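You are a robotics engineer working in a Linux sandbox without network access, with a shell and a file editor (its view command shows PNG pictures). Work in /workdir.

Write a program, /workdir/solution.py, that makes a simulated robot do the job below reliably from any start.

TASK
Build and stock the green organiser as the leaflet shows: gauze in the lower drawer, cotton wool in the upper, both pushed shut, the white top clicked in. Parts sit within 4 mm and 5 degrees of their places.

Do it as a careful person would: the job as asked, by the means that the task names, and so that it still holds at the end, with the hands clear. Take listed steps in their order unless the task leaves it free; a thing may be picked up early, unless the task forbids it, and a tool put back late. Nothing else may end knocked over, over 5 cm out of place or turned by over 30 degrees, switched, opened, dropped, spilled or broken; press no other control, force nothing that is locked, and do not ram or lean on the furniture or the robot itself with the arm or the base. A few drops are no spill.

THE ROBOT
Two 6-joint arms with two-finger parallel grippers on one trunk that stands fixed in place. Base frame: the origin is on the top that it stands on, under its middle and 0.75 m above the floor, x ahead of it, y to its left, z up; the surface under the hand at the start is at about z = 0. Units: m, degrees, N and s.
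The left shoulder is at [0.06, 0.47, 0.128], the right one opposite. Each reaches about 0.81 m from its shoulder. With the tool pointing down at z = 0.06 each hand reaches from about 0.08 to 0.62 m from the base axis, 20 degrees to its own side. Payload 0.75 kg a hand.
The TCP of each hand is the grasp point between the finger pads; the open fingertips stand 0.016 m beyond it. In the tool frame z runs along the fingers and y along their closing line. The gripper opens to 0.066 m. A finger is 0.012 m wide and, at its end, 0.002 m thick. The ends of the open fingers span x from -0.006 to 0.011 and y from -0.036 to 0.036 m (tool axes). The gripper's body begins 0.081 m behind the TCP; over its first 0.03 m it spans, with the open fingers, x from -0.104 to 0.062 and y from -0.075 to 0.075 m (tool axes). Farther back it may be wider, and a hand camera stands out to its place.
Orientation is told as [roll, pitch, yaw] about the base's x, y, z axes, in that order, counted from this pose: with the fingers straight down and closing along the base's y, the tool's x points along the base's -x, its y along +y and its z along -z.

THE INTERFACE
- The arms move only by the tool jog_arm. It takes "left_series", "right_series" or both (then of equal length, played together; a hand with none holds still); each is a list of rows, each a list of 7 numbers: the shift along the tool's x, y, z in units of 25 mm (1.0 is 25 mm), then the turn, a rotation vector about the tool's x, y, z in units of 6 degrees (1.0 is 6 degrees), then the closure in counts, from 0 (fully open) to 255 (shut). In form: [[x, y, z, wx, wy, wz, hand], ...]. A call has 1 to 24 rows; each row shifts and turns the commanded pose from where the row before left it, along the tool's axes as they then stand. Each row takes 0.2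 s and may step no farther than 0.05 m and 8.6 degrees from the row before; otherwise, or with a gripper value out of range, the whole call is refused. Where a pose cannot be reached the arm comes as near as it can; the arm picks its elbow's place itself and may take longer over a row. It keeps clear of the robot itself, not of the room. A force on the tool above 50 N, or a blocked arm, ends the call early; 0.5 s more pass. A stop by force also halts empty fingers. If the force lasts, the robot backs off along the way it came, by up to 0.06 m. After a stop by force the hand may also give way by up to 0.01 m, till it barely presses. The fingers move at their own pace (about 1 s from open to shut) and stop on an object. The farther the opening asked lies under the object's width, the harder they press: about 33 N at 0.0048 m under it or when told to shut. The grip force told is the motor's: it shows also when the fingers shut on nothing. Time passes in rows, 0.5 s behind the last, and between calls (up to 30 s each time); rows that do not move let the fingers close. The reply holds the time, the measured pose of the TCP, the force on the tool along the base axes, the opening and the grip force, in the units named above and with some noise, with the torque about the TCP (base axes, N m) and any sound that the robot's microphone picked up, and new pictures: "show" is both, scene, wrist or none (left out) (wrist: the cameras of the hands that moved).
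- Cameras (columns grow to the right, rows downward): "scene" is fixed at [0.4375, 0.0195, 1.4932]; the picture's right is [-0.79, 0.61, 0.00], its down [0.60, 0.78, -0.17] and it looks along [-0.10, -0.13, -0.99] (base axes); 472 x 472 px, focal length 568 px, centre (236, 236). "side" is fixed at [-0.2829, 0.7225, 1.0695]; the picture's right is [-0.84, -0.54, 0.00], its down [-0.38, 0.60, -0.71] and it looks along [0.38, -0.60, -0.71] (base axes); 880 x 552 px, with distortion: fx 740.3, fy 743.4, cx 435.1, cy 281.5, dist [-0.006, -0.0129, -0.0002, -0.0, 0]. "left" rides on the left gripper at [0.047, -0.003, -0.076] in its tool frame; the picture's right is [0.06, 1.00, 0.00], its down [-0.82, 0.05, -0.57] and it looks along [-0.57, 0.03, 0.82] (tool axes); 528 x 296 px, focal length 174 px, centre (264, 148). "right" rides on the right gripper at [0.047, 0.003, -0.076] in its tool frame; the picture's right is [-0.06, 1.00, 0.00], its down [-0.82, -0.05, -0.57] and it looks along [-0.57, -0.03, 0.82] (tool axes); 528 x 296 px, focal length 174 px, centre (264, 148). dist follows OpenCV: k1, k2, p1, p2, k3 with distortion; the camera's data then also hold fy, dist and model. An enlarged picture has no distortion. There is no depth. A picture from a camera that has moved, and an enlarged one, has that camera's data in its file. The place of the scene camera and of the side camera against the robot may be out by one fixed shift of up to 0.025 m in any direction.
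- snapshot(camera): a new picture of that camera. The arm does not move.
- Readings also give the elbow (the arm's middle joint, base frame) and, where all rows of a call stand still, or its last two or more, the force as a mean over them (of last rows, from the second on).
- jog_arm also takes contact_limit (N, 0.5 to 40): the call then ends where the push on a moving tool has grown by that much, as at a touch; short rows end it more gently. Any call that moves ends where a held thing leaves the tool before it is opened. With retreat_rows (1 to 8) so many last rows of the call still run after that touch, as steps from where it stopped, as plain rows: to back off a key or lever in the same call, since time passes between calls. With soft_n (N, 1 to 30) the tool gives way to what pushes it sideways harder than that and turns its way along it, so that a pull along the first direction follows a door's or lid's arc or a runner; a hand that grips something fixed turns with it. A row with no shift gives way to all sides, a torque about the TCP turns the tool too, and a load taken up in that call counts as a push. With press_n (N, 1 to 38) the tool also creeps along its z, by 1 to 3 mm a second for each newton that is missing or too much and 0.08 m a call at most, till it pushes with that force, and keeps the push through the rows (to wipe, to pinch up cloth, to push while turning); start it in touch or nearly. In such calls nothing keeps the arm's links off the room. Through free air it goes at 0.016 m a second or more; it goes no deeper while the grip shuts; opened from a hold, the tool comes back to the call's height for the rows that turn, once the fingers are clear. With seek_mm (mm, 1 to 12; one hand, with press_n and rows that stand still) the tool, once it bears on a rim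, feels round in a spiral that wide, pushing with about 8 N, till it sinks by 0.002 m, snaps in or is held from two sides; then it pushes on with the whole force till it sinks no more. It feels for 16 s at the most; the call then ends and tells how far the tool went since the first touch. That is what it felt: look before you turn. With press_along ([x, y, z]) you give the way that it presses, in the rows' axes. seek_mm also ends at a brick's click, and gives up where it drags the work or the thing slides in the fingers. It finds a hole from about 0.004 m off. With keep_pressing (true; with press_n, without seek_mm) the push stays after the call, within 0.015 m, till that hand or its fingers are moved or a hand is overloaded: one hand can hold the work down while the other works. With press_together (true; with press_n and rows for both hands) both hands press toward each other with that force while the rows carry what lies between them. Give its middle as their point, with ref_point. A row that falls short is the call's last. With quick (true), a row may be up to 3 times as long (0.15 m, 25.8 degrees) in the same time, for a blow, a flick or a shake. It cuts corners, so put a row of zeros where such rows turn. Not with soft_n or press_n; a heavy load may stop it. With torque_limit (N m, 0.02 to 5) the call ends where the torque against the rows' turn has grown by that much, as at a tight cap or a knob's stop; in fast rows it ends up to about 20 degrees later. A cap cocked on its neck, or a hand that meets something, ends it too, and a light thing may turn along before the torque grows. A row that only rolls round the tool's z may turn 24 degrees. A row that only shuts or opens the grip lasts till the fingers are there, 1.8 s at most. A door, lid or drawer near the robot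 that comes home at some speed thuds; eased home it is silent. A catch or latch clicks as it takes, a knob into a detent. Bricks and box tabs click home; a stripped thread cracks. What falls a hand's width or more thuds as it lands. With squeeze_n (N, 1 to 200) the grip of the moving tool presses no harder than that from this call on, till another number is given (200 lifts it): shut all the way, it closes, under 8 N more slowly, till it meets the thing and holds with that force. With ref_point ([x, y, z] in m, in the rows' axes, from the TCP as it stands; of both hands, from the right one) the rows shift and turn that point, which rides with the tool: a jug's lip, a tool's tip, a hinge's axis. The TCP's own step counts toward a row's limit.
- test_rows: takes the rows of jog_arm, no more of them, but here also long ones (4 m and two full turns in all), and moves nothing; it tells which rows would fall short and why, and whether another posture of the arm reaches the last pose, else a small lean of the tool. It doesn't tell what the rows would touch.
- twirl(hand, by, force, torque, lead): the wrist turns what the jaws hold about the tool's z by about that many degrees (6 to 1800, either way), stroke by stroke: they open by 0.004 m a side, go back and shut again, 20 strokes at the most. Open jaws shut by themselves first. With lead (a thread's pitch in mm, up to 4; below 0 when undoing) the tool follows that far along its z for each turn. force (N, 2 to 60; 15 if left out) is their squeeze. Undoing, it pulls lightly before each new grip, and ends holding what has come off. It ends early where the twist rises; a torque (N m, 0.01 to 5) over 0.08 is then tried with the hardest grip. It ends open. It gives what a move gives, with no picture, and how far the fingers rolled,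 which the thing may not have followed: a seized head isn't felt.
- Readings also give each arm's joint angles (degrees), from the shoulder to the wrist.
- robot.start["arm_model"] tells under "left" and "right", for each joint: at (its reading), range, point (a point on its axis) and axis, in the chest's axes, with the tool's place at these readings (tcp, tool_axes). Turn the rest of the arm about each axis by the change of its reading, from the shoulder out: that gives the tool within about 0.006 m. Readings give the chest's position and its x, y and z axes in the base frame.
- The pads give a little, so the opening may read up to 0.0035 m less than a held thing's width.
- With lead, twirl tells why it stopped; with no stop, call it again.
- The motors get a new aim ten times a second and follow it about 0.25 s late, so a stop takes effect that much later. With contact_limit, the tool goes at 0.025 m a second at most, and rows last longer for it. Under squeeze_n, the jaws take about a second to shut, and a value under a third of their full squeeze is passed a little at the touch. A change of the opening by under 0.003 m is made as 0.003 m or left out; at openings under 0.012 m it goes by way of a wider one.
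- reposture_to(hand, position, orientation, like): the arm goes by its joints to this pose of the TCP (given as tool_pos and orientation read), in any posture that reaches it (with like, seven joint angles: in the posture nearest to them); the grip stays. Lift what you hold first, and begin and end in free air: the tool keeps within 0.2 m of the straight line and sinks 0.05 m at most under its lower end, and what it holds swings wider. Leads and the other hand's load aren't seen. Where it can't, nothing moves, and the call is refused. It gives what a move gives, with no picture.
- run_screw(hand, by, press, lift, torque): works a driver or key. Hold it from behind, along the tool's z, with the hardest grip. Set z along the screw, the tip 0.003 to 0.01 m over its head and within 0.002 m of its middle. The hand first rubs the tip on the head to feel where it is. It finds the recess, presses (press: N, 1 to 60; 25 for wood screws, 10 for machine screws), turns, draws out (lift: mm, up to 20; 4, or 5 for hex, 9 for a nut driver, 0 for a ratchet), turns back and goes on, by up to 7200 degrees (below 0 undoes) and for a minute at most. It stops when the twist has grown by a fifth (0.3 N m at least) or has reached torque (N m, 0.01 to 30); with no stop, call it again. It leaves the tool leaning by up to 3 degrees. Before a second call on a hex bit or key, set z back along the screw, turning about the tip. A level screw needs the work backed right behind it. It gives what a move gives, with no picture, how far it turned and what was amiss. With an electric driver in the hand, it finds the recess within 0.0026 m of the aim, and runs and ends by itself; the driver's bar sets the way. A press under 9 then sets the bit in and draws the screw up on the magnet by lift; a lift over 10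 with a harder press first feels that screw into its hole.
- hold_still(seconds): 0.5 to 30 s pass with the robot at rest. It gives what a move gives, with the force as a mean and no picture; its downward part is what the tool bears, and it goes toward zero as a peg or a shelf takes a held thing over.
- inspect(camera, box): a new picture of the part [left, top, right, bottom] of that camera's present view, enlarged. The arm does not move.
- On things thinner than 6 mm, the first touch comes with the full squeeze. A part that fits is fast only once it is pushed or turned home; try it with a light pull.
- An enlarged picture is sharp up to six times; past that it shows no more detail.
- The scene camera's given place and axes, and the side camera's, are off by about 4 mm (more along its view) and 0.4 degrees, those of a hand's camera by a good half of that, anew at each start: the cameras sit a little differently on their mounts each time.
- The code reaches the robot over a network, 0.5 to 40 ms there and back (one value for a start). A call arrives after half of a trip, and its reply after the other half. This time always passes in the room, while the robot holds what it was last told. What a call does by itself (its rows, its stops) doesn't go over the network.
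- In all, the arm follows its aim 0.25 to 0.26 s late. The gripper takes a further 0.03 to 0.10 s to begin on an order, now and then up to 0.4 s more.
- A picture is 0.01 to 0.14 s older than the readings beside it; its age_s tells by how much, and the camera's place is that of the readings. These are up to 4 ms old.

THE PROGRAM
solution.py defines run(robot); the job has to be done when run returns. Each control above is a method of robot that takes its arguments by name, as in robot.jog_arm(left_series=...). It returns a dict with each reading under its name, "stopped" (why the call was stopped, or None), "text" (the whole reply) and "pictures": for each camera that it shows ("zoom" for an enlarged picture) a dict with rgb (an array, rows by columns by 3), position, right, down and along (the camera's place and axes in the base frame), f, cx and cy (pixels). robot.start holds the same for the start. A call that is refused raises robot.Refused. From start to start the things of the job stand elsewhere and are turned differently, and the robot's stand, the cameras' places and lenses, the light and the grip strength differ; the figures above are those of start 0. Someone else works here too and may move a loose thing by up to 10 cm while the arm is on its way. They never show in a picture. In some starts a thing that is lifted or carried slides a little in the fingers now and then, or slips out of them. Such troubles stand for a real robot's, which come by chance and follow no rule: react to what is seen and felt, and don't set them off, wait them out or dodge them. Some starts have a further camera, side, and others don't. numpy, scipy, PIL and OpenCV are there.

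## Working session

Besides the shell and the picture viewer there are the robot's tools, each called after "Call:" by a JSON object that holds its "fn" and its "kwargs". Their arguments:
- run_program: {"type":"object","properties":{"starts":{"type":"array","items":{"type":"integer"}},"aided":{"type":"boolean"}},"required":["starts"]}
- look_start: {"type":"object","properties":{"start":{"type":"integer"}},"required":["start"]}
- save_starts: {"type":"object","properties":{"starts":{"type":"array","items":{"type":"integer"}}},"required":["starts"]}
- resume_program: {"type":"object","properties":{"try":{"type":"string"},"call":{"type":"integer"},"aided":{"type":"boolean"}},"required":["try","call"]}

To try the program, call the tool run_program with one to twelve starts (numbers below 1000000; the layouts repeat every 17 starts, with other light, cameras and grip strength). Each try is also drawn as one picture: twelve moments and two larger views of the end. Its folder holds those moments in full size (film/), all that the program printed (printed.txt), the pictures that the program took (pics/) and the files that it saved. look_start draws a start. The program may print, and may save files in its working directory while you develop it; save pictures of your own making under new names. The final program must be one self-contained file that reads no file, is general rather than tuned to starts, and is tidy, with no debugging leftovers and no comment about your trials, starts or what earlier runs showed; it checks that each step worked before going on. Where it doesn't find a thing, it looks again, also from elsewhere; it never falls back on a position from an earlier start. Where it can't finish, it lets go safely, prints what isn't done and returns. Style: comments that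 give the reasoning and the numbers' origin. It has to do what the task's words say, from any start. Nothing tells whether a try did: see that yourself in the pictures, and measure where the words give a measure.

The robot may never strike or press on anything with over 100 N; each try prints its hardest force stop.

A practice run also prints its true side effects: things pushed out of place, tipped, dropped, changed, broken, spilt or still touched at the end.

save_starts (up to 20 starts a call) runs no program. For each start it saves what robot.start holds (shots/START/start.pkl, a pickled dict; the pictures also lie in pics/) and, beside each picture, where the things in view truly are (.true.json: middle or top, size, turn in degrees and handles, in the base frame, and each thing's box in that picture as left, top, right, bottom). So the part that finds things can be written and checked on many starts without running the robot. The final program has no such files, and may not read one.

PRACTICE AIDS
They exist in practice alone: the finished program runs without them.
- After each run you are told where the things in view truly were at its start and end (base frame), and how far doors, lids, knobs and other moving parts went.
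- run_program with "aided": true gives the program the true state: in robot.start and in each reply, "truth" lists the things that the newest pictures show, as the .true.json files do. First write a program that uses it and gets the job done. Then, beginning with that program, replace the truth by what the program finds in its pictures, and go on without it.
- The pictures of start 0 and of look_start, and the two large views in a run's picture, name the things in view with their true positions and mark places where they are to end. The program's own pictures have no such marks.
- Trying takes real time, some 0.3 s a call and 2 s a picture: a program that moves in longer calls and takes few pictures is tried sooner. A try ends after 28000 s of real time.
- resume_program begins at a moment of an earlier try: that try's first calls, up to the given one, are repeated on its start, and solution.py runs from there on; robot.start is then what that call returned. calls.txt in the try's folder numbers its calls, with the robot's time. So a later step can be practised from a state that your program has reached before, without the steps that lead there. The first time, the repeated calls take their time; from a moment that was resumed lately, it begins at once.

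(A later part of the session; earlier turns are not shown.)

```bash
cd /workdir && cat src/e_body.py src/f_world.py src/g_arm.py
```

```text
# --------------------------------------------------------------------------------------
# The robot's body. Joints: waist, shoulder, elbow, forearm roll, wrist pitch, wrist spin.
# --------------------------------------------------------------------------------------

def hinge(axis, angles, offset=(0, 0, 0)):
    """Poses shifted by `offset` and then turned about y or z by each of the angles."""
    i, j = {"y": (2, 0), "z": (0, 1)}[axis]
    T = np.tile(pose(offset), (*np.shape(angles), 1, 1))
    T[..., i, i] = T[..., j, j] = np.cos(angles)
    T[..., j, i] = np.sin(angles)
    T[..., i, j] = -T[..., j, i]
    return T


class Chain:
    """An arm's kinematics, with the lengths taken from the robot's own description.
    Its methods work on single poses and on arrays of them."""

    def __init__(self, model, chest):
        points = np.array(model["point"])
        self.shoulder = points[1] + chest
        upper = points[3] - points[1]
        ahead = np.cross(model["axis"][1], EZ)
        self.upper = norm(upper)
        self.crank = math.atan2(upper @ ahead, upper[2]) - model["at"][1] * DEG   # the upper arm is L-shaped
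        self.fore = norm(points[5] - points[3])
        self.hand = norm(model["tcp"] - points[5])

    def frames(self, q):
        """Poses of the upper arm, the forearm and the tool; z runs along each."""
        q = np.moveaxis(np.asarray(q, float), -1, 0)
        upper = hinge("z", q[0], self.shoulder) @ hinge("y", q[1])
        fore = upper @ hinge("y", q[2], self.upper * np.array([math.sin(self.crank), 0, math.cos(self.crank)]))
        tool = fore @ hinge("z", q[3], self.fore * EZ) @ hinge("y", q[4]) @ hinge("z", q[5], self.hand * EZ)
        return upper, fore, tool

    def tool(self, q):
        return self.frames(q)[2]

    def joints(self, T):
        """The elbow-up solution for a tool pose. Out of reach, the elbow comes out straight."""
        x, y, z = np.moveaxis(T[..., :3, 3] - self.hand * T[..., :3, 2] - self.shoulder, -1, 0)
        out = np.hypot(x, y)
        cosine = (out ** 2 + z ** 2 - self.upper ** 2 - self.fore ** 2) / (2 * self.upper * self.fore)
        bend = np.arccos(np.clip(cosine, -1, 1))
        lean = np.arctan2(out, z) - np.arctan2(self.fore * np.sin(bend), self.upper + self.fore * np.cos(bend))
        waist = np.arctan2(y, x)
        rest = np.swapaxes(hinge("z", waist) @ hinge("y", lean + bend), -1, -2) @ T
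        return np.stack([waist, lean - self.crank, bend + self.crank, np.arctan2(rest[..., 1, 2], rest[..., 0, 2]),
                         np.arccos(np.clip(rest[..., 2, 2], -1, 1)), np.arctan2(rest[..., 2, 1], -rest[..., 2, 0])], -1)


# The links as solids (mm, in the frames that Chain.frames gives), measured from enlarged pictures.
UPPER_ARM = solids_mm(box((-20, 20), (-52, 52), (-20, 60)), box((-10, 10), (-20, 20), (60, 280)),
                      box((-15, 72), (-48, 48), (280, 320)))
FOREARM = solids_mm(box((-18, 18), (-55, 55), (-15, 50)), box((-12, 12), (-22, 22), (50, 200)),
                    np.vstack([ring(47, 200, 8), ring(47, 255, 8)]), np.vstack([ring(35, 255, 8), ring(35, 320, 8)]))
OUTRIGGER = solids_mm(box((-118, -62), (-27, 27), (-145, -95)), box((-62, -42), (-27, 27), (-140, -118)))
PALM = solids_mm(box((-38, 20), (-76, 76), (-108, -78)), box((20, 62), (-14, 14), (-104, -72)),
                 box((-42, 20), (-25, 25), (-135, -108)), box((-30, 30), (-25, 25), (-215, -135)))
PEDESTAL = solids_mm(np.vstack([ring(105, -140, 8), ring(105, -50, 8)]), np.vstack([ring(65, -50, 8), ring(65, 25, 8)]))
MAST = solids_mm(np.vstack([ring(58, -10, 12), ring(58, 60, 12), ring(45, 125, 12) - (8, 0, 0)]),
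                 np.vstack([ring(35, 125, 8) - (14, 0, 0), ring(35, 580, 8) - (170, 0, 0)]))
TIP = 16 * MM            # the fingertips stand this far beyond the TCP


@lru_cache(maxsize=None)
def fingers(opening_mm):
    blade = np.vstack([box((-6, 6), (0, 2.4), (TIP / MM,)), box((-22, 22), (0, 24), (-40,))])
    root = np.array([(x, y, z) for x, z in ((22, -40), (33, -56), (33, -62), (25, -85), (-38, -85), (-22, -40)) for y in (0, 24)])
    return solids_mm(*[(part + (0, opening_mm / 2, 0)) * (1, side, 1) for part in (blade, root) for side in (-1, 1)])


# Postures that are used, in degrees: a little inside the joints' ranges, and away from the straight
# elbow and the straight wrist, where a small step of the tool takes a large one of the joints.
LOWEST, HIGHEST = np.array([[-170, -95, 32, -168, 14, -168], [170, 67, 165, 168, 123, 168]]) * DEG
EASE = np.array([20, 12, 35, 40, 30, 25]) * DEG


def strain(q):
    """0 for easy postures, rising toward the ends of the ranges, infinite beyond them."""
    room = np.minimum(q - LOWEST, HIGHEST - q) / EASE
    return np.where(room.min(-1) < 0, np.inf, (np.clip(1 - room, 0, 1) ** 2).sum(-1))


def sweep(a, b):
    """About how far the parts of the arm travel between two postures (m)."""
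    return np.linalg.norm((np.asarray(a) - b) * (0.55, 0.55, 0.4, 0.22, 0.22, 0.12), axis=-1)


# --------------------------------------------------------------------------------------
# What stands around the arms
# --------------------------------------------------------------------------------------

@dataclass(eq=False)
class Body:
    solids: Solids
    pose: np.ndarray
    berth: float = 0.0            # extra room that it gets because its place is in doubt


class Thing(Body):
    """A part of the kit, where it was last seen."""

    def __init__(self, name, shape, T, scale, berth=0.0):
        super().__init__(Solids([corners * scale for corners in shape.corner_sets]), T, berth)
        self.name, self.shape, self.scale = name, shape, scale

    @property
    def corners(self):
        return apply(self.pose, self.solids.bounds)

    @property
    def centre(self):
        return apply(self.pose, self.solids.middle)

    def placed(self, T):
        other = copy.copy(self)
        other.pose = T
        return other

    def at(self, x=0.0, y=0.0, z=0.0):
        """A shift given in the model's mm."""
        return pose(np.array([x, y, z]) * MM * self.scale)


def meet(a, b, room=4 * MM):
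    """Do two bodies come nearer than that?"""
    return a.solids.gaps(b.solids, (inverse(a.pose) @ b.pose)[None], room)[0] < room


# The workplace (mm). Its frame lies on the table under the shelf's near front corner, x along the shelf.
LEAFLET = np.array([(x + d, y, z) for y in (-27, 391.5) for x, z in ((358.6, 0), (507.4, 261)) for d in (0, 3)])
SHELF = box((0, 496), (-168, 0), (369, 390))
MAT = box((30, 592), (208.5, 1026), (-0.5, 0))
WORKPLACE = Shape([LEAFLET, SHELF, MAT], "any", spacing=8)
FURNITURE = [solids_mm(SHELF, box((35, 496), (-168, -90), (390, 520)), box((55, 496), (-90, -15), (390, 440))),
             solids_mm(LEAFLET), solids_mm(box((425, 585), (405, 680), (0, 110))),  # the finished sample
             solids_mm(box((-300, 620), (-200, -168), (0, 700))), solids_mm(box((580, 620), (-200, 1200), (0, 700)))]
FURNITURE += [solids_mm([(x + d, y, z) for d in (-10, 10) for y, z in ((-168, 227), (-150, 227), (-168, 369), (-30, 369))])
              for x in (71, 402)]                                                   # the shelf's brackets
TABLE = solids_mm(box((-600, 1200), (-1200, 1200), (-200, 0)))
CLUTTER = 135 * MM       # no part of the kit is taller, even standing on a board
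ANYWHERE = Solids([box((0.18, 0.8), (-0.6, 0.6), (0, CLUTTER)), box((0, 0.18), (-0.34, 0.34), (0, CLUTTER))])


# --------------------------------------------------------------------------------------
# Moving an arm. Postures and poses are the true ones, that is, the readings plus the joints' offsets.
# --------------------------------------------------------------------------------------

ROW_TIME, MAX_ROWS = 0.2, 23   # a call's 24th row is kept for settling
ROW_UNITS = np.repeat([25 * MM, 6 * DEG], 3)
FULL_OPENING = 66 * MM
FRICTION = np.array([0.12, 0.62, 0.45, 0.03, 0.2, 0.2]) * DEG   # how far each joint trails its aim
SCATTER = 0.12 * DEG     # a joint sticks and slips, so each of its moves ends about this far off
FREE = 14 * MM           # room kept on the way through open air


@dataclass
class Hand:
    opening: float = FULL_OPENING
    load: Thing = None
    grip: np.ndarray = None       # the load's pose in the tool frame


class Arm:
    def __init__(self, bench, name):
        self.bench, self.name = bench, name
        start = bench.robot.start
        self.chain = Chain(start["arm_model"][name], np.array(start["chest position"]))
        self.hand, self.closure = Hand(), 0
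        self.offsets = np.zeros(6)
        self.take_readings(start)
        self.given_mount = inverse(self.read_tool) @ given_camera(start["pictures"][name])
        self.mount = self.given_mount
        self.berth = 15 * MM      # till the offsets are known
        self.forget_command()

    def take_readings(self, reply):
        roll, pitch, yaw = np.radians(reply[self.name + "_orientation"])
        self.read_tool = pose(reply[self.name + "_tool_pos"], rot(EZ * yaw) @ rot(EY * pitch) @ rot(EX * roll)) @ DOWN
        self.hand.opening = max(reply[self.name + "_gripper_width"], 0.0)
        if self.hand.load:
            self.hand.load.pose = self.tool @ self.hand.grip

    def forget_command(self):
        """At the start and after a stop, the robot's aim is about where the tool is."""
        self.command, self.droop = self.read_tool, np.zeros(6)

    @property
    def joints(self):
        return self.chain.joints(self.read_tool) + self.offsets

    @property
    def tool(self):
        return self.chain.tool(self.joints)

    @property
    def other(self):
        return next(arm for arm in self.bench.arms if arm is not self)

    def strain(self, q):
        return strain(q - self.offsets)

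    # ---- room

    def parts(self, postures, hand):
        upper, fore, tool = self.chain.frames(np.atleast_2d(postures))
        parts = [(UPPER_ARM, upper), (FOREARM, fore), (OUTRIGGER, tool), (PALM, tool), (fingers(round(hand.opening / MM)), tool)]
        return parts + ([(hand.load.solids, tool @ hand.grip)] if hand.load else [])

    def bodies(self, postures=None, hand=None, berth=0.0):
        parts = self.parts(self.joints if postures is None else postures, hand or Hand(self.hand.opening))
        return [Body(solids, T, berth + self.berth) for solids, poses in parts for T in poses]

    def obstacles(self):
        return self.bench.bodies() + self.other.bodies(berth=6 * MM)

    def clearance(self, postures, hand, obstacles, enough=FREE):
        """For each posture, the least room around the arm and its load, up to `enough`."""
        parts = self.parts(postures, hand)
        least = FOREARM.gaps(OUTRIGGER, inverse(parts[1][1]) @ parts[2][1], 1 * MM) + enough - 1 * MM
        for body in obstacles:
            if body is not hand.load:
                back, berth = inverse(body.pose), body.berth + self.berth
                for solids, poses in parts[1:] if body.solids is PEDESTAL else parts:
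                    least = np.minimum(least, body.solids.gaps(solids, back @ poses, enough + berth) - berth)
        return least

    def is_free(self, postures, obstacles, hand=None):
        return self.clearance(postures, hand or self.hand, obstacles) > FREE - 0.1 * MM

    # ---- rows

    def jog(self, rows, **options):
        reply = self.bench.call("jog_arm", **{self.name + "_series": rows}, **options)
        if reply["stopped"] or "press_n" in options:
            self.forget_command()
        return reply

    def follow(self, postures, in_air=True):
        """One row for each posture and one to settle. Each joint's aim leads it by its friction and droop."""
        here, side, rows = self.joints, np.zeros(6), []
        trust = np.where(np.abs(postures[-1] - here) > 4 * DEG, 0.7, 0.3)
        for q in (*postures, postures[-1]):
            moves = np.abs(q - here) > 0.04 * DEG
            here, side = np.where(moves, q, here), np.where(moves, np.sign(q - here), side)
            aim = self.chain.tool(here - self.offsets + self.droop + side * FRICTION)
            rows.append([*map(float, numbers(inverse(self.command) @ aim) / ROW_UNITS), self.closure])
            self.command = aim
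        stopped = self.jog(rows)["stopped"]
        if stopped:
            raise Setback(f"the {self.name} arm was stopped ({stopped})")
        if in_air:
            self.droop += trust * np.abs(side) * np.clip(here - self.joints, -1.5 * DEG, 1.5 * DEG)

    def swing(self, goal):
        """Straight through joint space, easing in and out."""
        start = self.joints
        tools = self.chain.tool(np.linspace(start, goal, 11))
        pace = np.max([np.divide(gap(a, b), (34 * MM, 6 * DEG)) for a, b in zip(tools, tools[1:])]) * 10
        calls = math.ceil(pace / (MAX_ROWS - 3) + 1e-9)
        for end in np.linspace(start, goal, calls + 1)[1:]:
            rows = np.arange(math.ceil(pace / calls) + 2)
            speed = np.minimum(np.minimum(rows + 1, rows[::-1] + 1), 3)
            self.follow(self.joints + np.outer(np.cumsum(speed) / speed.sum(), end - self.joints))

    def line(self, start, goal, step, turn_step=4 * DEG):
        distance, angle = gap(start, goal)
        count = max(1, math.ceil(max(distance / step, angle / turn_step)))
        return self.chain.joints(np.array([between(start, goal, (k + 1) / count) for k in range(count)]))

    def glide(self, *goals, speed=0.06, in_air=True):
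        """The tool goes along straight lines."""
        postures = np.vstack([self.line(a, b, speed * ROW_TIME) for a, b in zip((self.tool, *goals), goals)])
        for part in np.array_split(postures, math.ceil(len(postures) / MAX_ROWS)):
            self.follow(part, in_air)

    def steer(self, goal, points, gauge):
        """Corrects till the points (tool frame) are where the goal has them, by as few joints as will do.
        The gauge is a matrix that turns a miss into parts of what is allowed."""
        def misses(q):
            return ((apply(goal, points) - apply(self.chain.tool(q), points)) @ gauge).ravel()

        for _ in range(5):
            here, miss = self.joints, misses(self.joints)
            if np.abs(miss).max() < 1:
                return
            if sweep(here, self.chain.joints(goal)) > 12 * MM:
                self.glide(goal)
                continue
            rates = np.transpose([(miss - misses(here + 1e-4 * axis)) / 1e-4 for axis in np.eye(6)])
            choices = []
            for used in itertools.product((1, 0), repeat=6):
                change = np.linalg.lstsq(rates * used, miss, rcond=1e-3)[0]
                choices.append((norm(miss - rates @ change) ** 2 + norm(rates * used * SCATTER) ** 2, change))
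            change = min(choices, key=lambda choice: choice[0])[1]
            if not change.any():
                return
            self.follow([here + change])

    def set_opening(self, opening, **options):
        closure = round(255 * (1 - min(opening / FULL_OPENING, 1)))
        if closure != self.closure:
            self.closure = closure
            self.jog([[0.0] * 6 + [closure]], **options)

    # ---- routes

    def stations(self, count):
        """Random easy postures with the hand above the clutter."""
        random = self.bench.random
        places = random.uniform((0.08, -0.5, CLUTTER + 0.04), (0.5, 0.5, 0.38), (count, 3))
        q = self.chain.joints(np.array([pose(p, rot(np.r_[random.normal(0, 0.35, 2), 0]) @ rot(EZ * random.uniform(-4, 4))) @ DOWN
                                        for p in places]))
        return q[self.strain(q) < 1]

    def route(self, goal):
        """Postures to swing through; if it can, it leads over the clutter, which may have been moved."""
        start, obstacles = self.joints, self.obstacles()
        ends = list(zip((start, goal), self.clearance([start, goal], self.hand, obstacles)))

        def passes(a, b):
            q = np.linspace(a, b, 2 + int(sweep(a, b) / (12 * MM)))
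            need = np.min([room - 1.5 * MM + 0.1 * sweep(q, end) for end, room in ends], 0).clip(max=FREE - 0.1 * MM)
            return all((self.clearance(q[k::3], self.hand, obstacles) >= need[k::3]).all() for k in range(min(3, len(q))))

        def raised(q):
            lowest = min(apply(poses[0], solids.corners)[:, 2].min() for solids, poses in self.parts(q, self.hand)[2:])
            for rise in np.arange(self.bench.table + CLUTTER + FREE - lowest, 10 * MM, -30 * MM):
                higher = self.chain.joints(shift(z=rise) @ self.chain.tool(q))
                if self.strain(higher) < np.inf and passes(q, higher):
                    return [q, higher]
            return [q]

        if sweep(start, goal) < 0.1 and passes(start, goal):
            return [goal]
        out, home = raised(start), raised(goal)
        if passes(out[-1], home[-1]):
            return out[1:] + home[::-1]
        stations = np.vstack([self.stations(500), self.bench.random.normal(np.linspace(out[-1], home[-1], 120), 14 * DEG)])
        stations = stations[self.strain(stations) < np.inf]
        stations = stations[self.is_free(stations, obstacles)]
        trees = [[out, out[:1]], [home, home[:1]]]
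        for station in sorted(stations, key=lambda q: sweep(q, out[-1]) + sweep(q, home[-1])):
            reached = []
            for routes in trees:
                nearest = sorted(routes, key=lambda route: sweep(route[-1], station) + 0.1 * len(route))[:3]
                reached += itertools.islice((route + [station] for route in nearest if passes(route[-1], station)), 1)
                routes += [route for route in reached if route[0] is routes[0][0]]
            if len(reached) == 2:
                return reached[0][1:] + reached[1][-2::-1]
        raise Setback(f"no free way for the {self.name} arm")

    def travel(self, goal):
        if sweep(goal, self.joints) > 2 * MM:
            for q in self.route(goal):
                self.swing(q)

    def travel_to_any(self, postures, reserved=()):
        """Goes to the first of the postures that is free, also of the reserved bodies, and within reach."""
        obstacles = self.obstacles() + list(reserved)
        free = (q for q in postures if self.strain(q) < np.inf and self.is_free(q, obstacles)[0])
        for q in itertools.islice(free, 3):
            try:
                return self.travel(q)
            except Setback:
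                continue
        raise Setback(f"no free place for the {self.name} arm")

    def give_way(self, reserved):
        """Leaves the reserved bodies' space, if it can with 50 mm to spare."""
        if not self.is_free(self.joints, reserved)[0]:
            stations = self.stations(800)
            room = self.clearance(stations, self.hand, reserved, 50 * MM)
            self.travel_to_any(stations[np.argsort(sweep(stations, self.joints) - 10 * room)], reserved)

    def viewpoints(self, target, distances, slants, count=800):
        """Postures that put the target into the upper half of the picture, which the fingers leave clear."""
        random = self.bench.random
        tools = [pose(target) @ turn(EZ, random.uniform(-math.pi, math.pi)) @ turn(EY, random.uniform(*slants) * DEG)
                 @ shift(z=random.uniform(*distances)) @ DOWN @ turn(EZ, random.uniform(-math.pi, math.pi))
                 @ turn(EX, -18 * DEG) @ inverse(self.mount) for _ in range(count)]
        q = self.chain.joints(np.array(tools))
        return q[self.strain(q) < 1]
```

```bash
cd /workdir && cat src/h_bench.py src/i_watch.py
```

```text
# --------------------------------------------------------------------------------------
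# The robot, its cameras and what it knows of the bench
# --------------------------------------------------------------------------------------

class Bench:
    def __init__(self, robot):
        self.robot = robot
        self.random = np.random.default_rng(0)
        self.arms = [Arm(self, "left"), Arm(self, "right")]
        self.lenses = {name: View(robot.start["pictures"][name]) for name in ("scene", "left", "right")}
        self.things, self.fixtures = [], []
        self.unseen = []          # space in which things may stand that are not yet found
        self.fitted = []          # the things that sit in the shell
        self.shell, self.table = None, 0.0

    @property
    def loose(self):
        return [thing for thing in self.things if thing is not self.shell and thing not in self.fitted]

    def move_shell(self, T):
        motion = T @ inverse(self.shell.pose)
        for thing in (self.shell, *self.fitted):
            thing.pose = motion @ thing.pose

    def call(self, control, **arguments):
        reply = getattr(self.robot, control)(**arguments)
        for arm in self.arms:
            arm.take_readings(reply)
        return reply

    def furnish(self, workplace, berth):
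        self.fixtures = [Body(TABLE, shift(z=self.table)), Body(MAST, pose(), 5 * MM)]
        self.fixtures += [Body(PEDESTAL, pose(arm.chain.shoulder)) for arm in self.arms]
        self.fixtures += [Body(solids, workplace, berth) for solids in FURNITURE]

    def bodies(self, but=None):
        return [body for body in self.fixtures + self.unseen + self.things if body is not but]

    def screens(self, eye=None):
        """What may hide things from an arm's camera, or else from the scene camera."""
        arms = [arm.bodies(berth=3 * MM) for arm in self.arms if arm is not eye]
        own = [Body(fingers(round(eye.hand.opening / MM)), eye.tool, 1 * MM + eye.berth / 5)] if eye else []
        return self.things + [Body(body.solids, body.pose) for body in self.fixtures[1:]] + sum(arms, own)

    def look(self, eye, points=None, margin=0.0):
        """A view from an arm's camera or the scene camera, enlarged to show the points with a margin."""
        name = eye.name if eye else "scene"
        lens = self.lenses[name].but(camera=eye.tool @ eye.mount) if eye else self.lenses[name]
        low, high = np.zeros(2), lens.size
        if points is not None:
            spread = np.concatenate([points + margin * way for way in np.vstack([np.eye(3), -np.eye(3)])])
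            pixels = lens.pixels(spread).clip(0, lens.size)
            span = lens.size * max(1 / 6, *(np.ptp(pixels, axis=0) / lens.size))   # sharp up to six times
            low = ((pixels.min(0) + pixels.max(0) - span) / 2).clip(0, lens.size - span)
            high = low + span
        picture = self.robot.inspect(camera=name, box=[round(float(v)) for v in (*low, *high)])["pictures"]["zoom"]
        if eye:
            eye.read_tool = given_camera(picture) @ inverse(eye.given_mount)   # finer than the readings
        return View(picture, eye.tool @ eye.mount if eye else lens.camera, self.screens(eye))


def locate(views, thing, covariance, reach=0, rolls=(0,), depths=(1,)):
    """Fits a thing near where it is believed to be; with `reach` (px) its outline is searched for first."""
    views = [view.without(thing) for view in views]
    starts = [thing.pose]
    if reach:
        starts += search_edges(views[0], thing.shape, thing.pose, thing.scale, reach, rolls, depths)
    fits = [fit_edges(views[:1], thing.shape, thing.pose, thing.scale, covariance, 6, start) for start in starts]
    best = max(fits, key=lambda fit: fit.support)
    return fit_edges(views, thing.shape, thing.pose, thing.scale, covariance, 4, best.pose)


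def adjust(bench, sightings):
    """Finds the joints' offsets, the cameras' mounts and the shell's pose and size that explain all
    sightings of the shell, each given as (arm, joint readings, camera, fit). Returns their misfits."""
    shell = bench.shell

    def unpack(x):
        return (shell.pose @ level(*x[:4]), shell.scale * (1 + x[4]),
                {arm: (v[:6], arm.given_mount @ small(v[6:])) for arm, v in zip(bench.arms, x[5:].reshape(2, 12))})

    # Beyond the fit's own doubt, the arms' bending is left unexplained, most of it up and down.
    weights = [inverse(np.linalg.cholesky((fit.covariance + doubt((0.5, 0.5, 1.2), 0.12))[:6, :6])) for *_, fit in sightings]
    spread = np.r_[0.05, 0.05, 0.05, 0.2, 0.03, np.tile(np.repeat([2 * DEG, 2 * DEG, 3 * MM, 0.4 * DEG], 3), 2)]

    def residuals(x):
        T, scale, arms = unpack(x)
        rows = []
        for (arm, readings, camera, fit), weight in zip(sightings, weights):
            offsets, mount = arms[arm]
            seen = scaled(inverse(camera) @ fit.pose, scale / fit.scale)   # one picture cannot tell size from distance
            rows.append(weight @ numbers(inverse(arm.chain.tool(readings + offsets) @ mount @ seen) @ T))
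        return np.concatenate(rows + [x / spread])

    result = least_squares(residuals, np.zeros(len(spread)), x_scale=spread, loss="soft_l1", f_scale=3.0)
    T, scale, arms = unpack(result.x)
    shell.__init__(shell.name, shell.shape, T, scale)
    bench.table = T[2, 3]
    for arm, (offsets, mount) in arms.items():
        arm.offsets, arm.mount = offsets, mount
    return np.abs(result.fun[:6 * len(sightings)]).reshape(-1, 6).max(1)


def calibrate(bench):
    """Each arm looks at the shell from postures that differ as much as they can."""
    shell, sightings = bench.shell, []
    bench.unseen = [Body(ANYWHERE, shift(z=bench.table - FREE))]
    for arm in bench.arms:
        postures = arm.viewpoints(shell.centre, (0.2, 0.32), (0, 42))
        postures = postures[arm.is_free(postures, bench.bodies())]
        chosen = [min(postures, key=lambda q: sweep(q, arm.joints))]
        while len(chosen) < 7:
            chosen.append(max(postures, key=lambda q: min(norm((q - c) / postures.std(0)) for c in chosen)))
        arm.other.give_way(arm.bodies(chosen, berth=6 * MM))
        while chosen:
            chosen.sort(key=lambda q: -sweep(q, arm.joints))
            arm.travel(chosen.pop())
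            known = sum(sighting[0] is arm for sighting in sightings)
            view = bench.look(arm, shell.corners, 10 * MM if known > 1 else 40 * MM)
            fit = locate([view], shell, doubt(20, 5), 60, (-5, 0, 5), (0.92, 0.96, 1, 1.04, 1.08))
            if fit.match > 0.45:
                sightings.append((arm, arm.joints - arm.offsets, view.camera, fit))
                adjust(bench, sightings)
        arm.berth = 0.0
    return sightings


# --------------------------------------------------------------------------------------
# Looking closely
# --------------------------------------------------------------------------------------

def vantage(arm, things, points, gauge, slants, screens, reserved=()):
    """Brings an arm's camera to where the things' edges tell most about the places of the points."""
    lens = arm.bench.lenses[arm.name]
    postures = np.vstack([arm.joints, arm.viewpoints(points.mean(0), (0.19, 0.3), slants, 1500)])[:200]
    postures = postures[arm.is_free(postures, arm.bench.bodies() + list(reserved), Hand())][:50]

    def cost(q):
        tool = arm.chain.tool(q)
        view = lens.but(camera=tool @ arm.mount, screens=[*screens, *things, Body(fingers(66), tool, 3 * MM)])
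        variance = 0.0
        for thing in things:
            seen = view.without(thing).edges(thing.shape, thing.pose, thing.scale)
            weight, motion = edge_motion(view, thing.shape, thing.pose, thing.scale, *seen)
            covariance = inverse((motion.T * weight) @ motion * 4 + inverse(doubt(5, 3, 0.003)))[:6, :6]
            for point in points:
                rates = gauge.T @ adjoint(pose(-point) @ thing.pose)[:3]
                variance += np.trace(rates @ covariance @ rates.T)
        return math.log(variance) / 2 + 0.3 * arm.strain(q) + 0.5 * math.sqrt(sweep(q, arm.joints))

    postures = sorted(postures, key=cost)
    if postures and not reserved:
        arm.other.give_way(arm.bodies(postures[0], Hand(), 10 * MM))
    arm.travel_to_any(postures, reserved)
    arm.set_opening(FULL_OPENING)


def examine(bench, thing):
    """Finds a thing's exact pose, tilt included, with the nearer hand's camera. Tells whether it is there."""
    arm = min(bench.arms, key=lambda arm: norm(arm.chain.shoulder - thing.centre))
    vantage(arm, [thing], thing.corners, np.eye(3), (15, 45), bench.bodies(but=thing))
    view = bench.look(arm, thing.corners, 25 * MM)
    fit = locate([view], thing, doubt((10, 10, 6), (5, 5, 6), about=thing.solids.middle), 50, (-6, 0, 6), (0.96, 1, 1.04))
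    if fit.match > 0.4:
        thing.pose, thing.berth = fit.pose, 0.0
    return fit.match > 0.4


class Watch:
    """Measures a thing against the shell while an arm puts it in. The other arm's camera sees both from
    the side. Poses are kept as the working arm has them; what the two arms differ by is found as well."""

    def __init__(self, arm, thing, place, postures, points, gauge, slants):
        """The view is chosen for the thing at `place`, with the arm in the third of its postures."""
        self.bench, self.arm, self.thing = arm.bench, arm, thing
        self.site, self.error = pose(apply(place, points).mean(0)), np.eye(4)
        vantage(arm.other, [thing.placed(place), self.bench.shell], apply(place, points), gauge, slants,
                self.bench.bodies(but=thing) + arm.bodies(postures[2]), arm.bodies(postures, arm.hand, 15 * MM))

    def measure(self, reach=0):
        """Returns the thing's pose in the shell."""
        bench, arm, thing, shell = self.bench, self.arm, self.thing, self.bench.shell
        scope = np.vstack([thing.corners, shell.centre])
        side, own = bench.look(arm.other, scope, 30 * MM), bench.look(arm, scope, 30 * MM)
        camera, side.camera = side.camera, self.error @ side.camera
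        if arm.hand.load:   # between the pads it can slide and swivel, but hardly anything else
            carry = adjoint(inverse(arm.hand.grip))
            loose = carry @ doubt((4, 1, 4), (2, 5, 1.5))[:6, :6] @ carry.T
        else:
            loose = doubt(4, 3, about=thing.solids.middle)[:6, :6]
        spread = block_diag(doubt((3, 3, 2), (0.4, 0.4, 1.2))[:6, :6], loose, doubt(3, 0.8)[:6, :6])

        seen = set()
        for view, body in ((side, shell), (own, shell), (side, thing), (own, thing)):
            rates = np.hstack([np.eye(6) * (body is shell), np.eye(6) * (body is thing),
                               -adjoint(inverse(body.pose) @ self.site) * (view is side)])
            expected = rates @ spread @ rates.T
            growth = 0.2 * MM / norm(body.solids.high - body.solids.low)   # the model's sizes are that good
            fit = locate([view], body, block_diag(expected, growth ** 2), 0 if body in seen else reach)
            if fit.match < 0.4 or fit.support < 10:
                continue
            seen.add(body)
            gain = spread @ rates.T @ inverse(expected)
            steps = (gain @ numbers(inverse(body.pose) @ fit.pose)).reshape(3, 6)
            spread = spread - gain @ (expected - fit.covariance[:6, :6]) @ gain.T
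            bench.move_shell(shell.pose @ small(steps[0]))
            thing.pose = thing.pose @ small(steps[1])
            self.error = self.site @ small(steps[2]) @ inverse(self.site) @ self.error
            side.camera = self.error @ camera
        for body in {shell, thing} - seen:
            raise Setback(f"the {body.name} is not where it should be")
        if arm.hand.load:
            arm.hand.grip = inverse(arm.tool) @ thing.pose
        return inverse(shell.pose) @ thing.pose
```

```bash
cd /workdir && cat src/m_jobs.py
```

```text
# --------------------------------------------------------------------------------------
# Taking a thing and putting it in its place
# --------------------------------------------------------------------------------------

HALF_TURNS = (np.eye(4), turn(EZ, math.pi))
LIFT = shift(z=26 * MM)          # clears the boards and the rack's pegs
BACK = shift(z=-35 * MM)         # along the tool: takes the fingertips off what they held
FINGER_POINTS = box((-0.02, 0.02), (-0.02, 0.02), (0,))


def rate(arm, costs, tools, stages, enough=40):
    """Adds to each option's cost the strain and the tightness of its row of tool poses; infinite if it won't do.
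    A stage is a slice of the rows, with the hand and the obstacles that it has to clear there.
    The options are tried in the order of their promise, till enough good ones are found."""
    rated = np.full(len(costs), np.inf)
    if not len(costs):
        return rated
    q = arm.chain.joints(np.array(tools))
    promise = costs + arm.strain(q).max(1)
    promise[np.abs(np.diff(q, axis=1)).max((1, 2)) > 60 * DEG] = np.inf
    order = np.argsort(promise)[:np.isfinite(promise).sum()]
    for first in range(0, len(order), 30):
        if np.isfinite(rated).sum() < enough:
            batch = order[first:first + 30]
            rated[batch] = promise[batch]
            for part, hand, obstacles in stages:
                room = arm.clearance(q[batch, part].reshape(-1, 6), hand, obstacles).reshape(len(batch), -1).min(1)
                rated[batch] += np.where(room < 0.8 * MM, np.inf, 2 * (1 - room / FREE) ** 2)
    return rated


def cheapest(options):
    """The rest of the option whose first item, its cost, is least."""
    cost, *rest = min(options, key=lambda option: option[0], default=[np.inf])
    if cost == np.inf:
        raise Setback("no arm can get there")
    return rest


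class Job:
    """Subclasses give the grasps and the way: the thing's poses in the shell, from free air to where it is let go."""

    opening, release = 28 * MM, 16 * MM   # of the fingers, to take the thing and to let it go
    squeeze = 200                         # N; 200 is no limit
    turns = HALF_TURNS                    # that leave the thing as it is
    slants = (30, 58)                     # of the watching camera, in degrees from straight down
    allowed = (0.6, 0.6, 1.5)             # mm along the shell's axes by which the thing may miss before it enters

    def __init__(self, bench, thing):
        self.bench, self.shell, self.thing = bench, bench.shell, thing
        self.arm = self.watch = None

    def pinches(self, edge, depth, yaw=0, cost=0.0, tilts=range(-60, 61, 10)):
        """Costs and tool poses (thing's frame) with the fingertips `depth` beyond a point of its upper edge."""
        return [(cost + (tilt / 50) ** 2, self.thing.at(*edge) @ turn(EZ, yaw * DEG) @ turn(EY, tilt * DEG)
                 @ DOWN @ flip @ shift(z=depth - TIP)) for tilt in tilts for flip in HALF_TURNS]

    def leading_points(self):
        """The corners of what enters first (thing's frame)."""
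        low, high = self.thing.solids.low, self.thing.solids.high
        return box((low[0], high[0]), (low[1], high[1]), (0, min(high[2], 25 * MM)))

    def plan(self, ignored=()):
        """Chooses the arm, the grasp and the way. Returns the bodies that they will fill."""
        bench, thing, shell = self.bench, self.thing, self.shell
        obstacles = [body for body in bench.bodies(but=thing) if body not in ignored]
        loose = [body for body in bench.loose if body in obstacles]
        ways = [(cost, np.array(way) @ symmetry) for cost, way in self.ways() for symmetry in self.turns
                if not any(meet(body, thing.placed(shell.pose @ T)) for body in loose for T in way)]
        # The pads should close along a level line, or they would tip the thing.
        grasps = [(cost + 10 * (thing.pose @ grasp)[2, 1] ** 2, grasp) for cost, grasp in self.grasps()]
        options = []
        for arm in bench.arms:
            costs = rate(arm, [cost for cost, _ in grasps], [self.taking(grasp) for _, grasp in grasps],
                         [(slice(3), Hand(self.opening), obstacles[1:]), (slice(2), Hand(self.opening), [obstacles[0], thing])], 150)
            pairs = [(cost + more, grasp, way) for cost, (_, grasp) in zip(costs, grasps) if cost < np.inf for more, way in ways]
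            costs = rate(arm, [pair[0] for pair in pairs], [self.putting(*pair[1:]) for pair in pairs],
                         [(slice(None), Hand(self.release), obstacles)], 80)
            options += [(cost, arm, *pair[1:]) for cost, pair in zip(costs, pairs)]
        self.arm, self.grasp, self.way = cheapest(options)
        postures = self.arm.chain.joints(np.array(self.taking(self.grasp) + self.putting(self.grasp, self.way)))
        return self.arm.bodies(postures, Hand(self.opening)) + [thing.placed(shell.pose @ T) for T in self.way]

    def taking(self, grasp):
        tool = self.thing.pose @ grasp
        return [tool @ BACK, tool, LIFT @ tool]

    def putting(self, grasp, way):
        tools = self.shell.pose @ way @ grasp
        return [*tools, tools[-1] @ BACK]

    def make_room(self):
        """Plans; if need be it first moves what is in the way, or brings the thing to where both arms reach."""
        try:
            self.plan()
        except Setback:
            others = [thing for thing in self.bench.loose if thing is not self.thing and thing.shape in HANDLING]
            try:
                needed = self.plan(ignored=others)
                movers = [thing for thing in others if any(meet(thing, body) for body in needed)]
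            except Setback:
                needed, movers = [], [self.thing]
            for thing in movers:
                SetAside(HANDLING[thing.shape](self.bench, thing), needed).do()
            self.plan()

    def sight(self, reach):
        """Looks at the thing from the working hand; returns how far it is from where it was believed to be."""
        thing = self.thing
        view = self.bench.look(self.arm, thing.corners, 15 * MM)
        fit = locate([view], thing, doubt((4, 4, 2.5), (1, 1, 2), about=thing.solids.middle), reach)
        if fit.match < 0.35:
            raise Setback(f"the {thing.name} is not where it was")
        before, thing.pose = thing.corners, fit.pose
        return np.abs(thing.corners - before).max()

    def take(self):
        arm, thing = self.arm, self.thing
        above = arm.chain.joints(np.array([thing.pose @ self.grasp @ shift(z=-back) for back in (0.11, 0.085, 0.06, 0.035, 0)]))
        arm.other.give_way(arm.bodies(above, Hand(), 25 * MM))
        free = arm.is_free(above, arm.obstacles(), Hand()) & (arm.strain(above) < np.inf)
        if free[:3].any():
            arm.travel(above[free.argmax()])
            arm.set_opening(FULL_OPENING)
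        else:
            arm.set_opening(self.opening)
            arm.travel(above[3])
        self.sight(30)
        arm.set_opening(self.opening)
        arm.glide(thing.pose @ self.grasp @ BACK, speed=0.1)
        self.sight(0)
        goal = thing.pose @ self.grasp
        arm.steer(goal @ BACK, FINGER_POINTS, goal[:3, :3] / (3 * MM, 1.5 * MM, 5 * MM))
        arm.glide(goal)
        arm.steer(goal, FINGER_POINTS, goal[:3, :3] / (2 * MM, 1 * MM, 1.5 * MM))
        arm.set_opening(0, squeeze_n=self.squeeze)
        # The pads centre and square the thing; what the hand missed by in their plane stays.
        miss = numbers(inverse(goal) @ arm.tool) * (1, 0, 1, 0, 1, 0)
        arm.hand.load, arm.hand.grip = thing, inverse(self.grasp @ small(miss))
        arm.glide(LIFT @ arm.tool, speed=0.04)

    def tool_for(self, place):
        return self.shell.pose @ place @ inverse(self.arm.hand.grip)

    def misses(self, place):
        """By how much the leading points miss a place, along the shell's axes."""
        points = self.leading_points()
        return apply(inverse(self.shell.pose) @ self.thing.pose, points) - apply(place, points)

    @property
    def gauge(self):
        return self.shell.pose[:3, :3] / self.allowed / MM

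    def carry(self):
        arm = self.arm
        postures = arm.chain.joints(np.array([self.tool_for(place) for place in self.way]))
        arm.other.give_way(arm.bodies(postures, arm.hand, 15 * MM))
        arm.travel(postures[0])
        self.watch = Watch(arm, self.thing, self.shell.pose @ self.way[2], postures, self.leading_points(), self.gauge, self.slants)
        self.watch.measure(reach=40)

    def hover(self):
        """Brings the thing to the second pose of its way, as the cameras see it."""
        arm, place = self.arm, self.way[1]
        for _ in range(4):
            far = np.abs(self.misses(place)).max() > 3 * MM
            arm.steer(self.tool_for(place), apply(arm.hand.grip, self.leading_points()), self.gauge / (3 if far else 1))
            if not far:
                return
            self.watch.measure()

    def enter(self, *steps):
        """Goes through each step's poses and sees whether the thing has followed; if not, starts again."""
        for _ in range(6):
            self.hover()
            before = self.arm.tool
            for places in steps:
                self.arm.glide(*map(self.tool_for, places), speed=0.02, in_air=False)
                self.watch.measure()
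                if np.abs(self.misses(places[-1])).max() > 3.5 * MM:
                    break
            else:
                return
            self.arm.glide(before, speed=0.03, in_air=False)
            self.watch.measure()
        raise Setback(f"the {self.thing.name} does not go in")

    def let_go(self):
        arm = self.arm
        arm.hand.load = None
        arm.set_opening(self.release)
        arm.glide(arm.tool @ BACK, in_air=False)

    def do(self):
        self.make_room()
        self.take()
        self.carry()
        self.put()
        self.bench.fitted.append(self.thing)


class DividerJob(Job):
    def __init__(self, bench, thing, divider):
        super().__init__(bench, thing)
        self.divider = divider
        self.allowed = (0.6, 1.2, 1.2) if divider.grooves else (1.2, 0.5, 1.2)

    def grasps(self):
        # The fingers are some 22 mm wide where they cross the edge, and must keep off the grooves.
        spots = {0: (-8, 0, 8), 1: (-34, -22, 22, 34), 2: (-46, 0, 46)}[len(self.divider.grooves)]
        return [grasp for x in spots for depth, cost in ((20 * MM, 0), (14 * MM, 0.4))
                for grasp in self.pinches((x, 0, self.divider.height), depth, cost=cost + abs(x) / 80)]

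    def ways(self):
        x, y, yaw = self.divider.seat
        mouth, wall = self.divider.mouth, np.array(self.divider.wall)

        def place(z, aside=0.0):
            return self.shell.at(*((x, y) + wall * aside), z) @ turn(EZ, yaw * DEG)

        top = self.divider.edge
        return [(0, [place(RIM + 14 if wall.any() else top + 30, -8), place(top + 4, -2.5), place(top + 2.5, 1),
                     place(top - 7, 0.8), place(mouth - 10), place(FLOOR)])]

    def put(self):
        way = self.way
        self.enter(*([way[2:4], way[4:5]] if self.divider.grooves else [way[2:5]]))
        self.arm.glide(self.tool_for(way[5]), speed=0.04, in_air=False)
        self.let_go()
        self.watch.measure()


class DrawerJob(Job):
    opening, release = 32 * MM, 22 * MM
    turns = (np.eye(4),)
    slants = (45, 72)
    allowed = (1.2, 1.2, 0.45)

    def __init__(self, bench, thing, sill=FLOOR):
        super().__init__(bench, thing)
        self.sill = sill

    def grasps(self):
        return [grasp for side in (-1, 1) for y in (-50, -35, -20, -5)
                for grasp in self.pinches((side * (DRAWER_X - 0.95), y, DRAWER_Z), 24 * MM, 90, abs(y) / 100)]

    def leading_points(self):
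        return box((-DRAWER_X, DRAWER_X), (DRAWER_Y - 30, DRAWER_Y), (0, DRAWER_Z)) * MM * self.thing.scale

    def place(self, depth, rise):
        """The drawer with its back end `depth` inside the shell."""
        return self.shell.at(BAY_X, -76 - DRAWER_Y + depth, self.sill + rise)

    def ways(self):
        # The upper drawer stays up only if its middle is well over the sill.
        rise, depths = (1.4, (50, 70, 90)) if self.sill == FLOOR else (2.2, (90, 100))
        return [((100 - depth) / 200, [self.place(-14, 30), self.place(-3.5, rise), self.place(6, rise), self.place(depth, 0.5)])
                for depth in depths]

    def put(self):
        self.enter(self.way[2:3])
        self.arm.glide(self.tool_for(self.way[3]), speed=0.04, in_air=False)
        self.let_go()
        self.watch.measure()
        self.push_shut()

    def push_shut(self):
        bench, arm, thing = self.bench, self.arm, self.thing
        knob = thing.at(0, -DRAWER_Y - 12, 21)

        def tools(hand):
            out, home = thing.pose @ knob, self.shell.pose @ self.place(2 * DRAWER_Y, 0) @ knob
            return [LIFT @ out @ shift(y=-15 * MM) @ hand, out @ shift(y=-8 * MM) @ hand, home @ hand]

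        options = []
        for tilt, swivel, spin in itertools.product((30, 40, 50, 60), range(-60, 61, 15), range(0, 360, 45)):
            hand = turn(EZ, swivel * DEG) @ turn(EX, tilt * DEG) @ DOWN @ turn(EZ, spin * DEG)
            tips = apply(hand, box((-6 * MM, 6 * MM), (-2.4 * MM, 2.4 * MM), (TIP,)))
            foremost = tips[tips[:, 1] > tips[:, 1].max() - 1 * MM].mean(0)
            options.append((((tilt - 45) / 40) ** 2 + (swivel / 80) ** 2, pose(-foremost) @ hand))
        costs, hands = zip(*options)
        stages = [(slice(3), Hand(0), bench.bodies(but=thing)), (slice(2), Hand(0), [thing])]
        hand, = cheapest(zip(rate(arm, costs, [tools(hand) for hand in hands], stages), hands))
        postures = arm.chain.joints(np.array(tools(hand)))
        arm.other.give_way(arm.bodies(postures, Hand(0), 10 * MM))
        arm.travel(postures[0])
        arm.set_opening(0)
        self.watch = Watch(arm, thing, self.shell.pose @ self.place(2 * DRAWER_Y, 0), postures, apply(knob, np.zeros((1, 3))), np.eye(3), (20, 60))
        _, before, home = tools(hand)
        arm.glide(before)
        arm.steer(before, [TIP * EZ], np.eye(3) / (2 * MM))
        arm.glide(pose(1.5 * MM * self.shell.pose[:3, 1]) @ home, speed=0.03, in_air=False)
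        thing.pose = self.shell.pose @ self.place(2 * DRAWER_Y, 0)
        arm.glide(pose(-15 * MM * self.shell.pose[:3, 1]) @ home, in_air=False)
        self.watch.measure()


class StockJob(Job):
    opening = FULL_OPENING
    squeeze = 5                           # cartons and soft things are marked from about 7 N on
    slants = (15, 50)
    allowed = (1.0, 2.5, 2.5)

    def __init__(self, bench, thing, sill=FLOOR):
        super().__init__(bench, thing)
        self.sill, self.release = sill, 2 * thing.solids.high[0] + 5 * MM

    def grasps(self):
        height = self.thing.shape.high[2] / MM
        return [grasp for y in (-14, 0, 14) for grasp in self.pinches((0, y, height), 13 * MM, 90, abs(y) / 20)]

    def ways(self):
        return [(z / 8, [self.shell.at(BAY_X, 0, height) for height in (RIM + 16, RIM + 4, RIM - 10, z)]) for z in range(60, 84, 3)]

    def put(self):
        self.hover()
        self.arm.glide(self.tool_for(self.way[-1]), speed=0.03)
        self.let_go()
        self.arm.set_opening(FULL_OPENING)
        self.thing.pose = self.shell.pose @ self.shell.at(BAY_X, 0, self.sill + 1.8)
        self.watch.measure(reach=30)


class BottleJob(Job):
    opening, release = 50 * MM, 38 * MM
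    turns = [turn(EZ, angle * DEG) for angle in range(0, 360, 30)]
    allowed = (1.0, 1.0, 2.0)

    def grasps(self):
        return [grasp for yaw in range(0, 180, 30) for grasp in self.pinches((0, 0, 101), 9 * MM, yaw, tilts=range(-75, 76, 15))]

    def ways(self):
        return [(0, [self.shell.at(81.6, BACK_ROW, z) for z in (RIM + 16, 74, 50, FLOOR)])]

    def put(self):
        self.hover()
        self.arm.glide(self.tool_for(self.way[-1]), speed=0.04)
        self.let_go()
        self.watch.measure()


class TopJob(Job):
    def grasps(self):
        depth = 10.5 * MM * self.thing.scale
        spots = [(x, 0, 0) for x in (-22, 0, 22)]
        spots += [(side * (TOP_X - 1.25), y, 90) for side in (-1, 1) for y in (-52, -22, 22, 52)]
        spots += [(x, side * (TOP_Y - 1.25), 0) for side in (-1, 1) for x in (-22, 0, 22)]
        return [grasp for x, y, yaw in spots
                for grasp in self.pinches((x, y, TOP_Z), depth, yaw, math.hypot(x, y) / 50, range(-60, 61, 6))]

    def ways(self):
        return [(0, [self.shell.at(BAY_X, 0, z) for z in (RIM + 18, RIM + 3.5, RIM - 6)])]

    def put(self):
        self.enter(self.way[2:])
        arm = self.arm
        reply = arm.jog([[0.0] * 6 + [arm.closure]] * 12, press_n=32, press_along=[float(v) for v in -arm.tool[2, :3]])
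        print(reply["text"])
        self.watch.measure()
        self.let_go()
        self.watch.measure()


class SetAside(Job):
    """Puts a thing down on the table between the arms, out of the needed space."""

    def __init__(self, job, needed):
        super().__init__(job.bench, job.thing)
        self.grasps, self.opening, self.release, self.squeeze = job.grasps, job.opening, job.opening, job.squeeze
        self.turns, self.needed = (np.eye(4),), needed

    def ways(self):
        bench, thing = self.bench, self.thing
        keep_off = bench.bodies(but=thing)[1:] + self.needed
        spots = sorted(itertools.product(np.arange(0.06, 0.3, 0.02), np.arange(-0.3, 0.1, 0.02)), key=lambda xy: math.dist(xy, (0.18, -0.05)))
        places = (level(x, y, bench.table, bench.random.uniform(-math.pi, math.pi)) for x, y in spots for _ in range(3))
        free = (T for T in places if not any(meet(thing.placed(T), body, 30 * MM) for body in keep_off))
        return [(0, inverse(self.shell.pose) @ [LIFT @ T, T]) for T in itertools.islice(free, 24)]

    def do(self):
        self.plan()
        self.take()
        arm = self.arm
        postures = arm.chain.joints(np.array([self.tool_for(place) for place in self.way]))
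        arm.other.give_way(arm.bodies(postures, arm.hand, 15 * MM))
        arm.travel(postures[0])
        arm.glide(self.tool_for(self.way[1]), speed=0.03)
        self.let_go()


HANDLING = {DRAWER: DrawerJob, GAUZE: StockJob, COTTON: StockJob, BOTTLE: BottleJob, TOP: TopJob}
```

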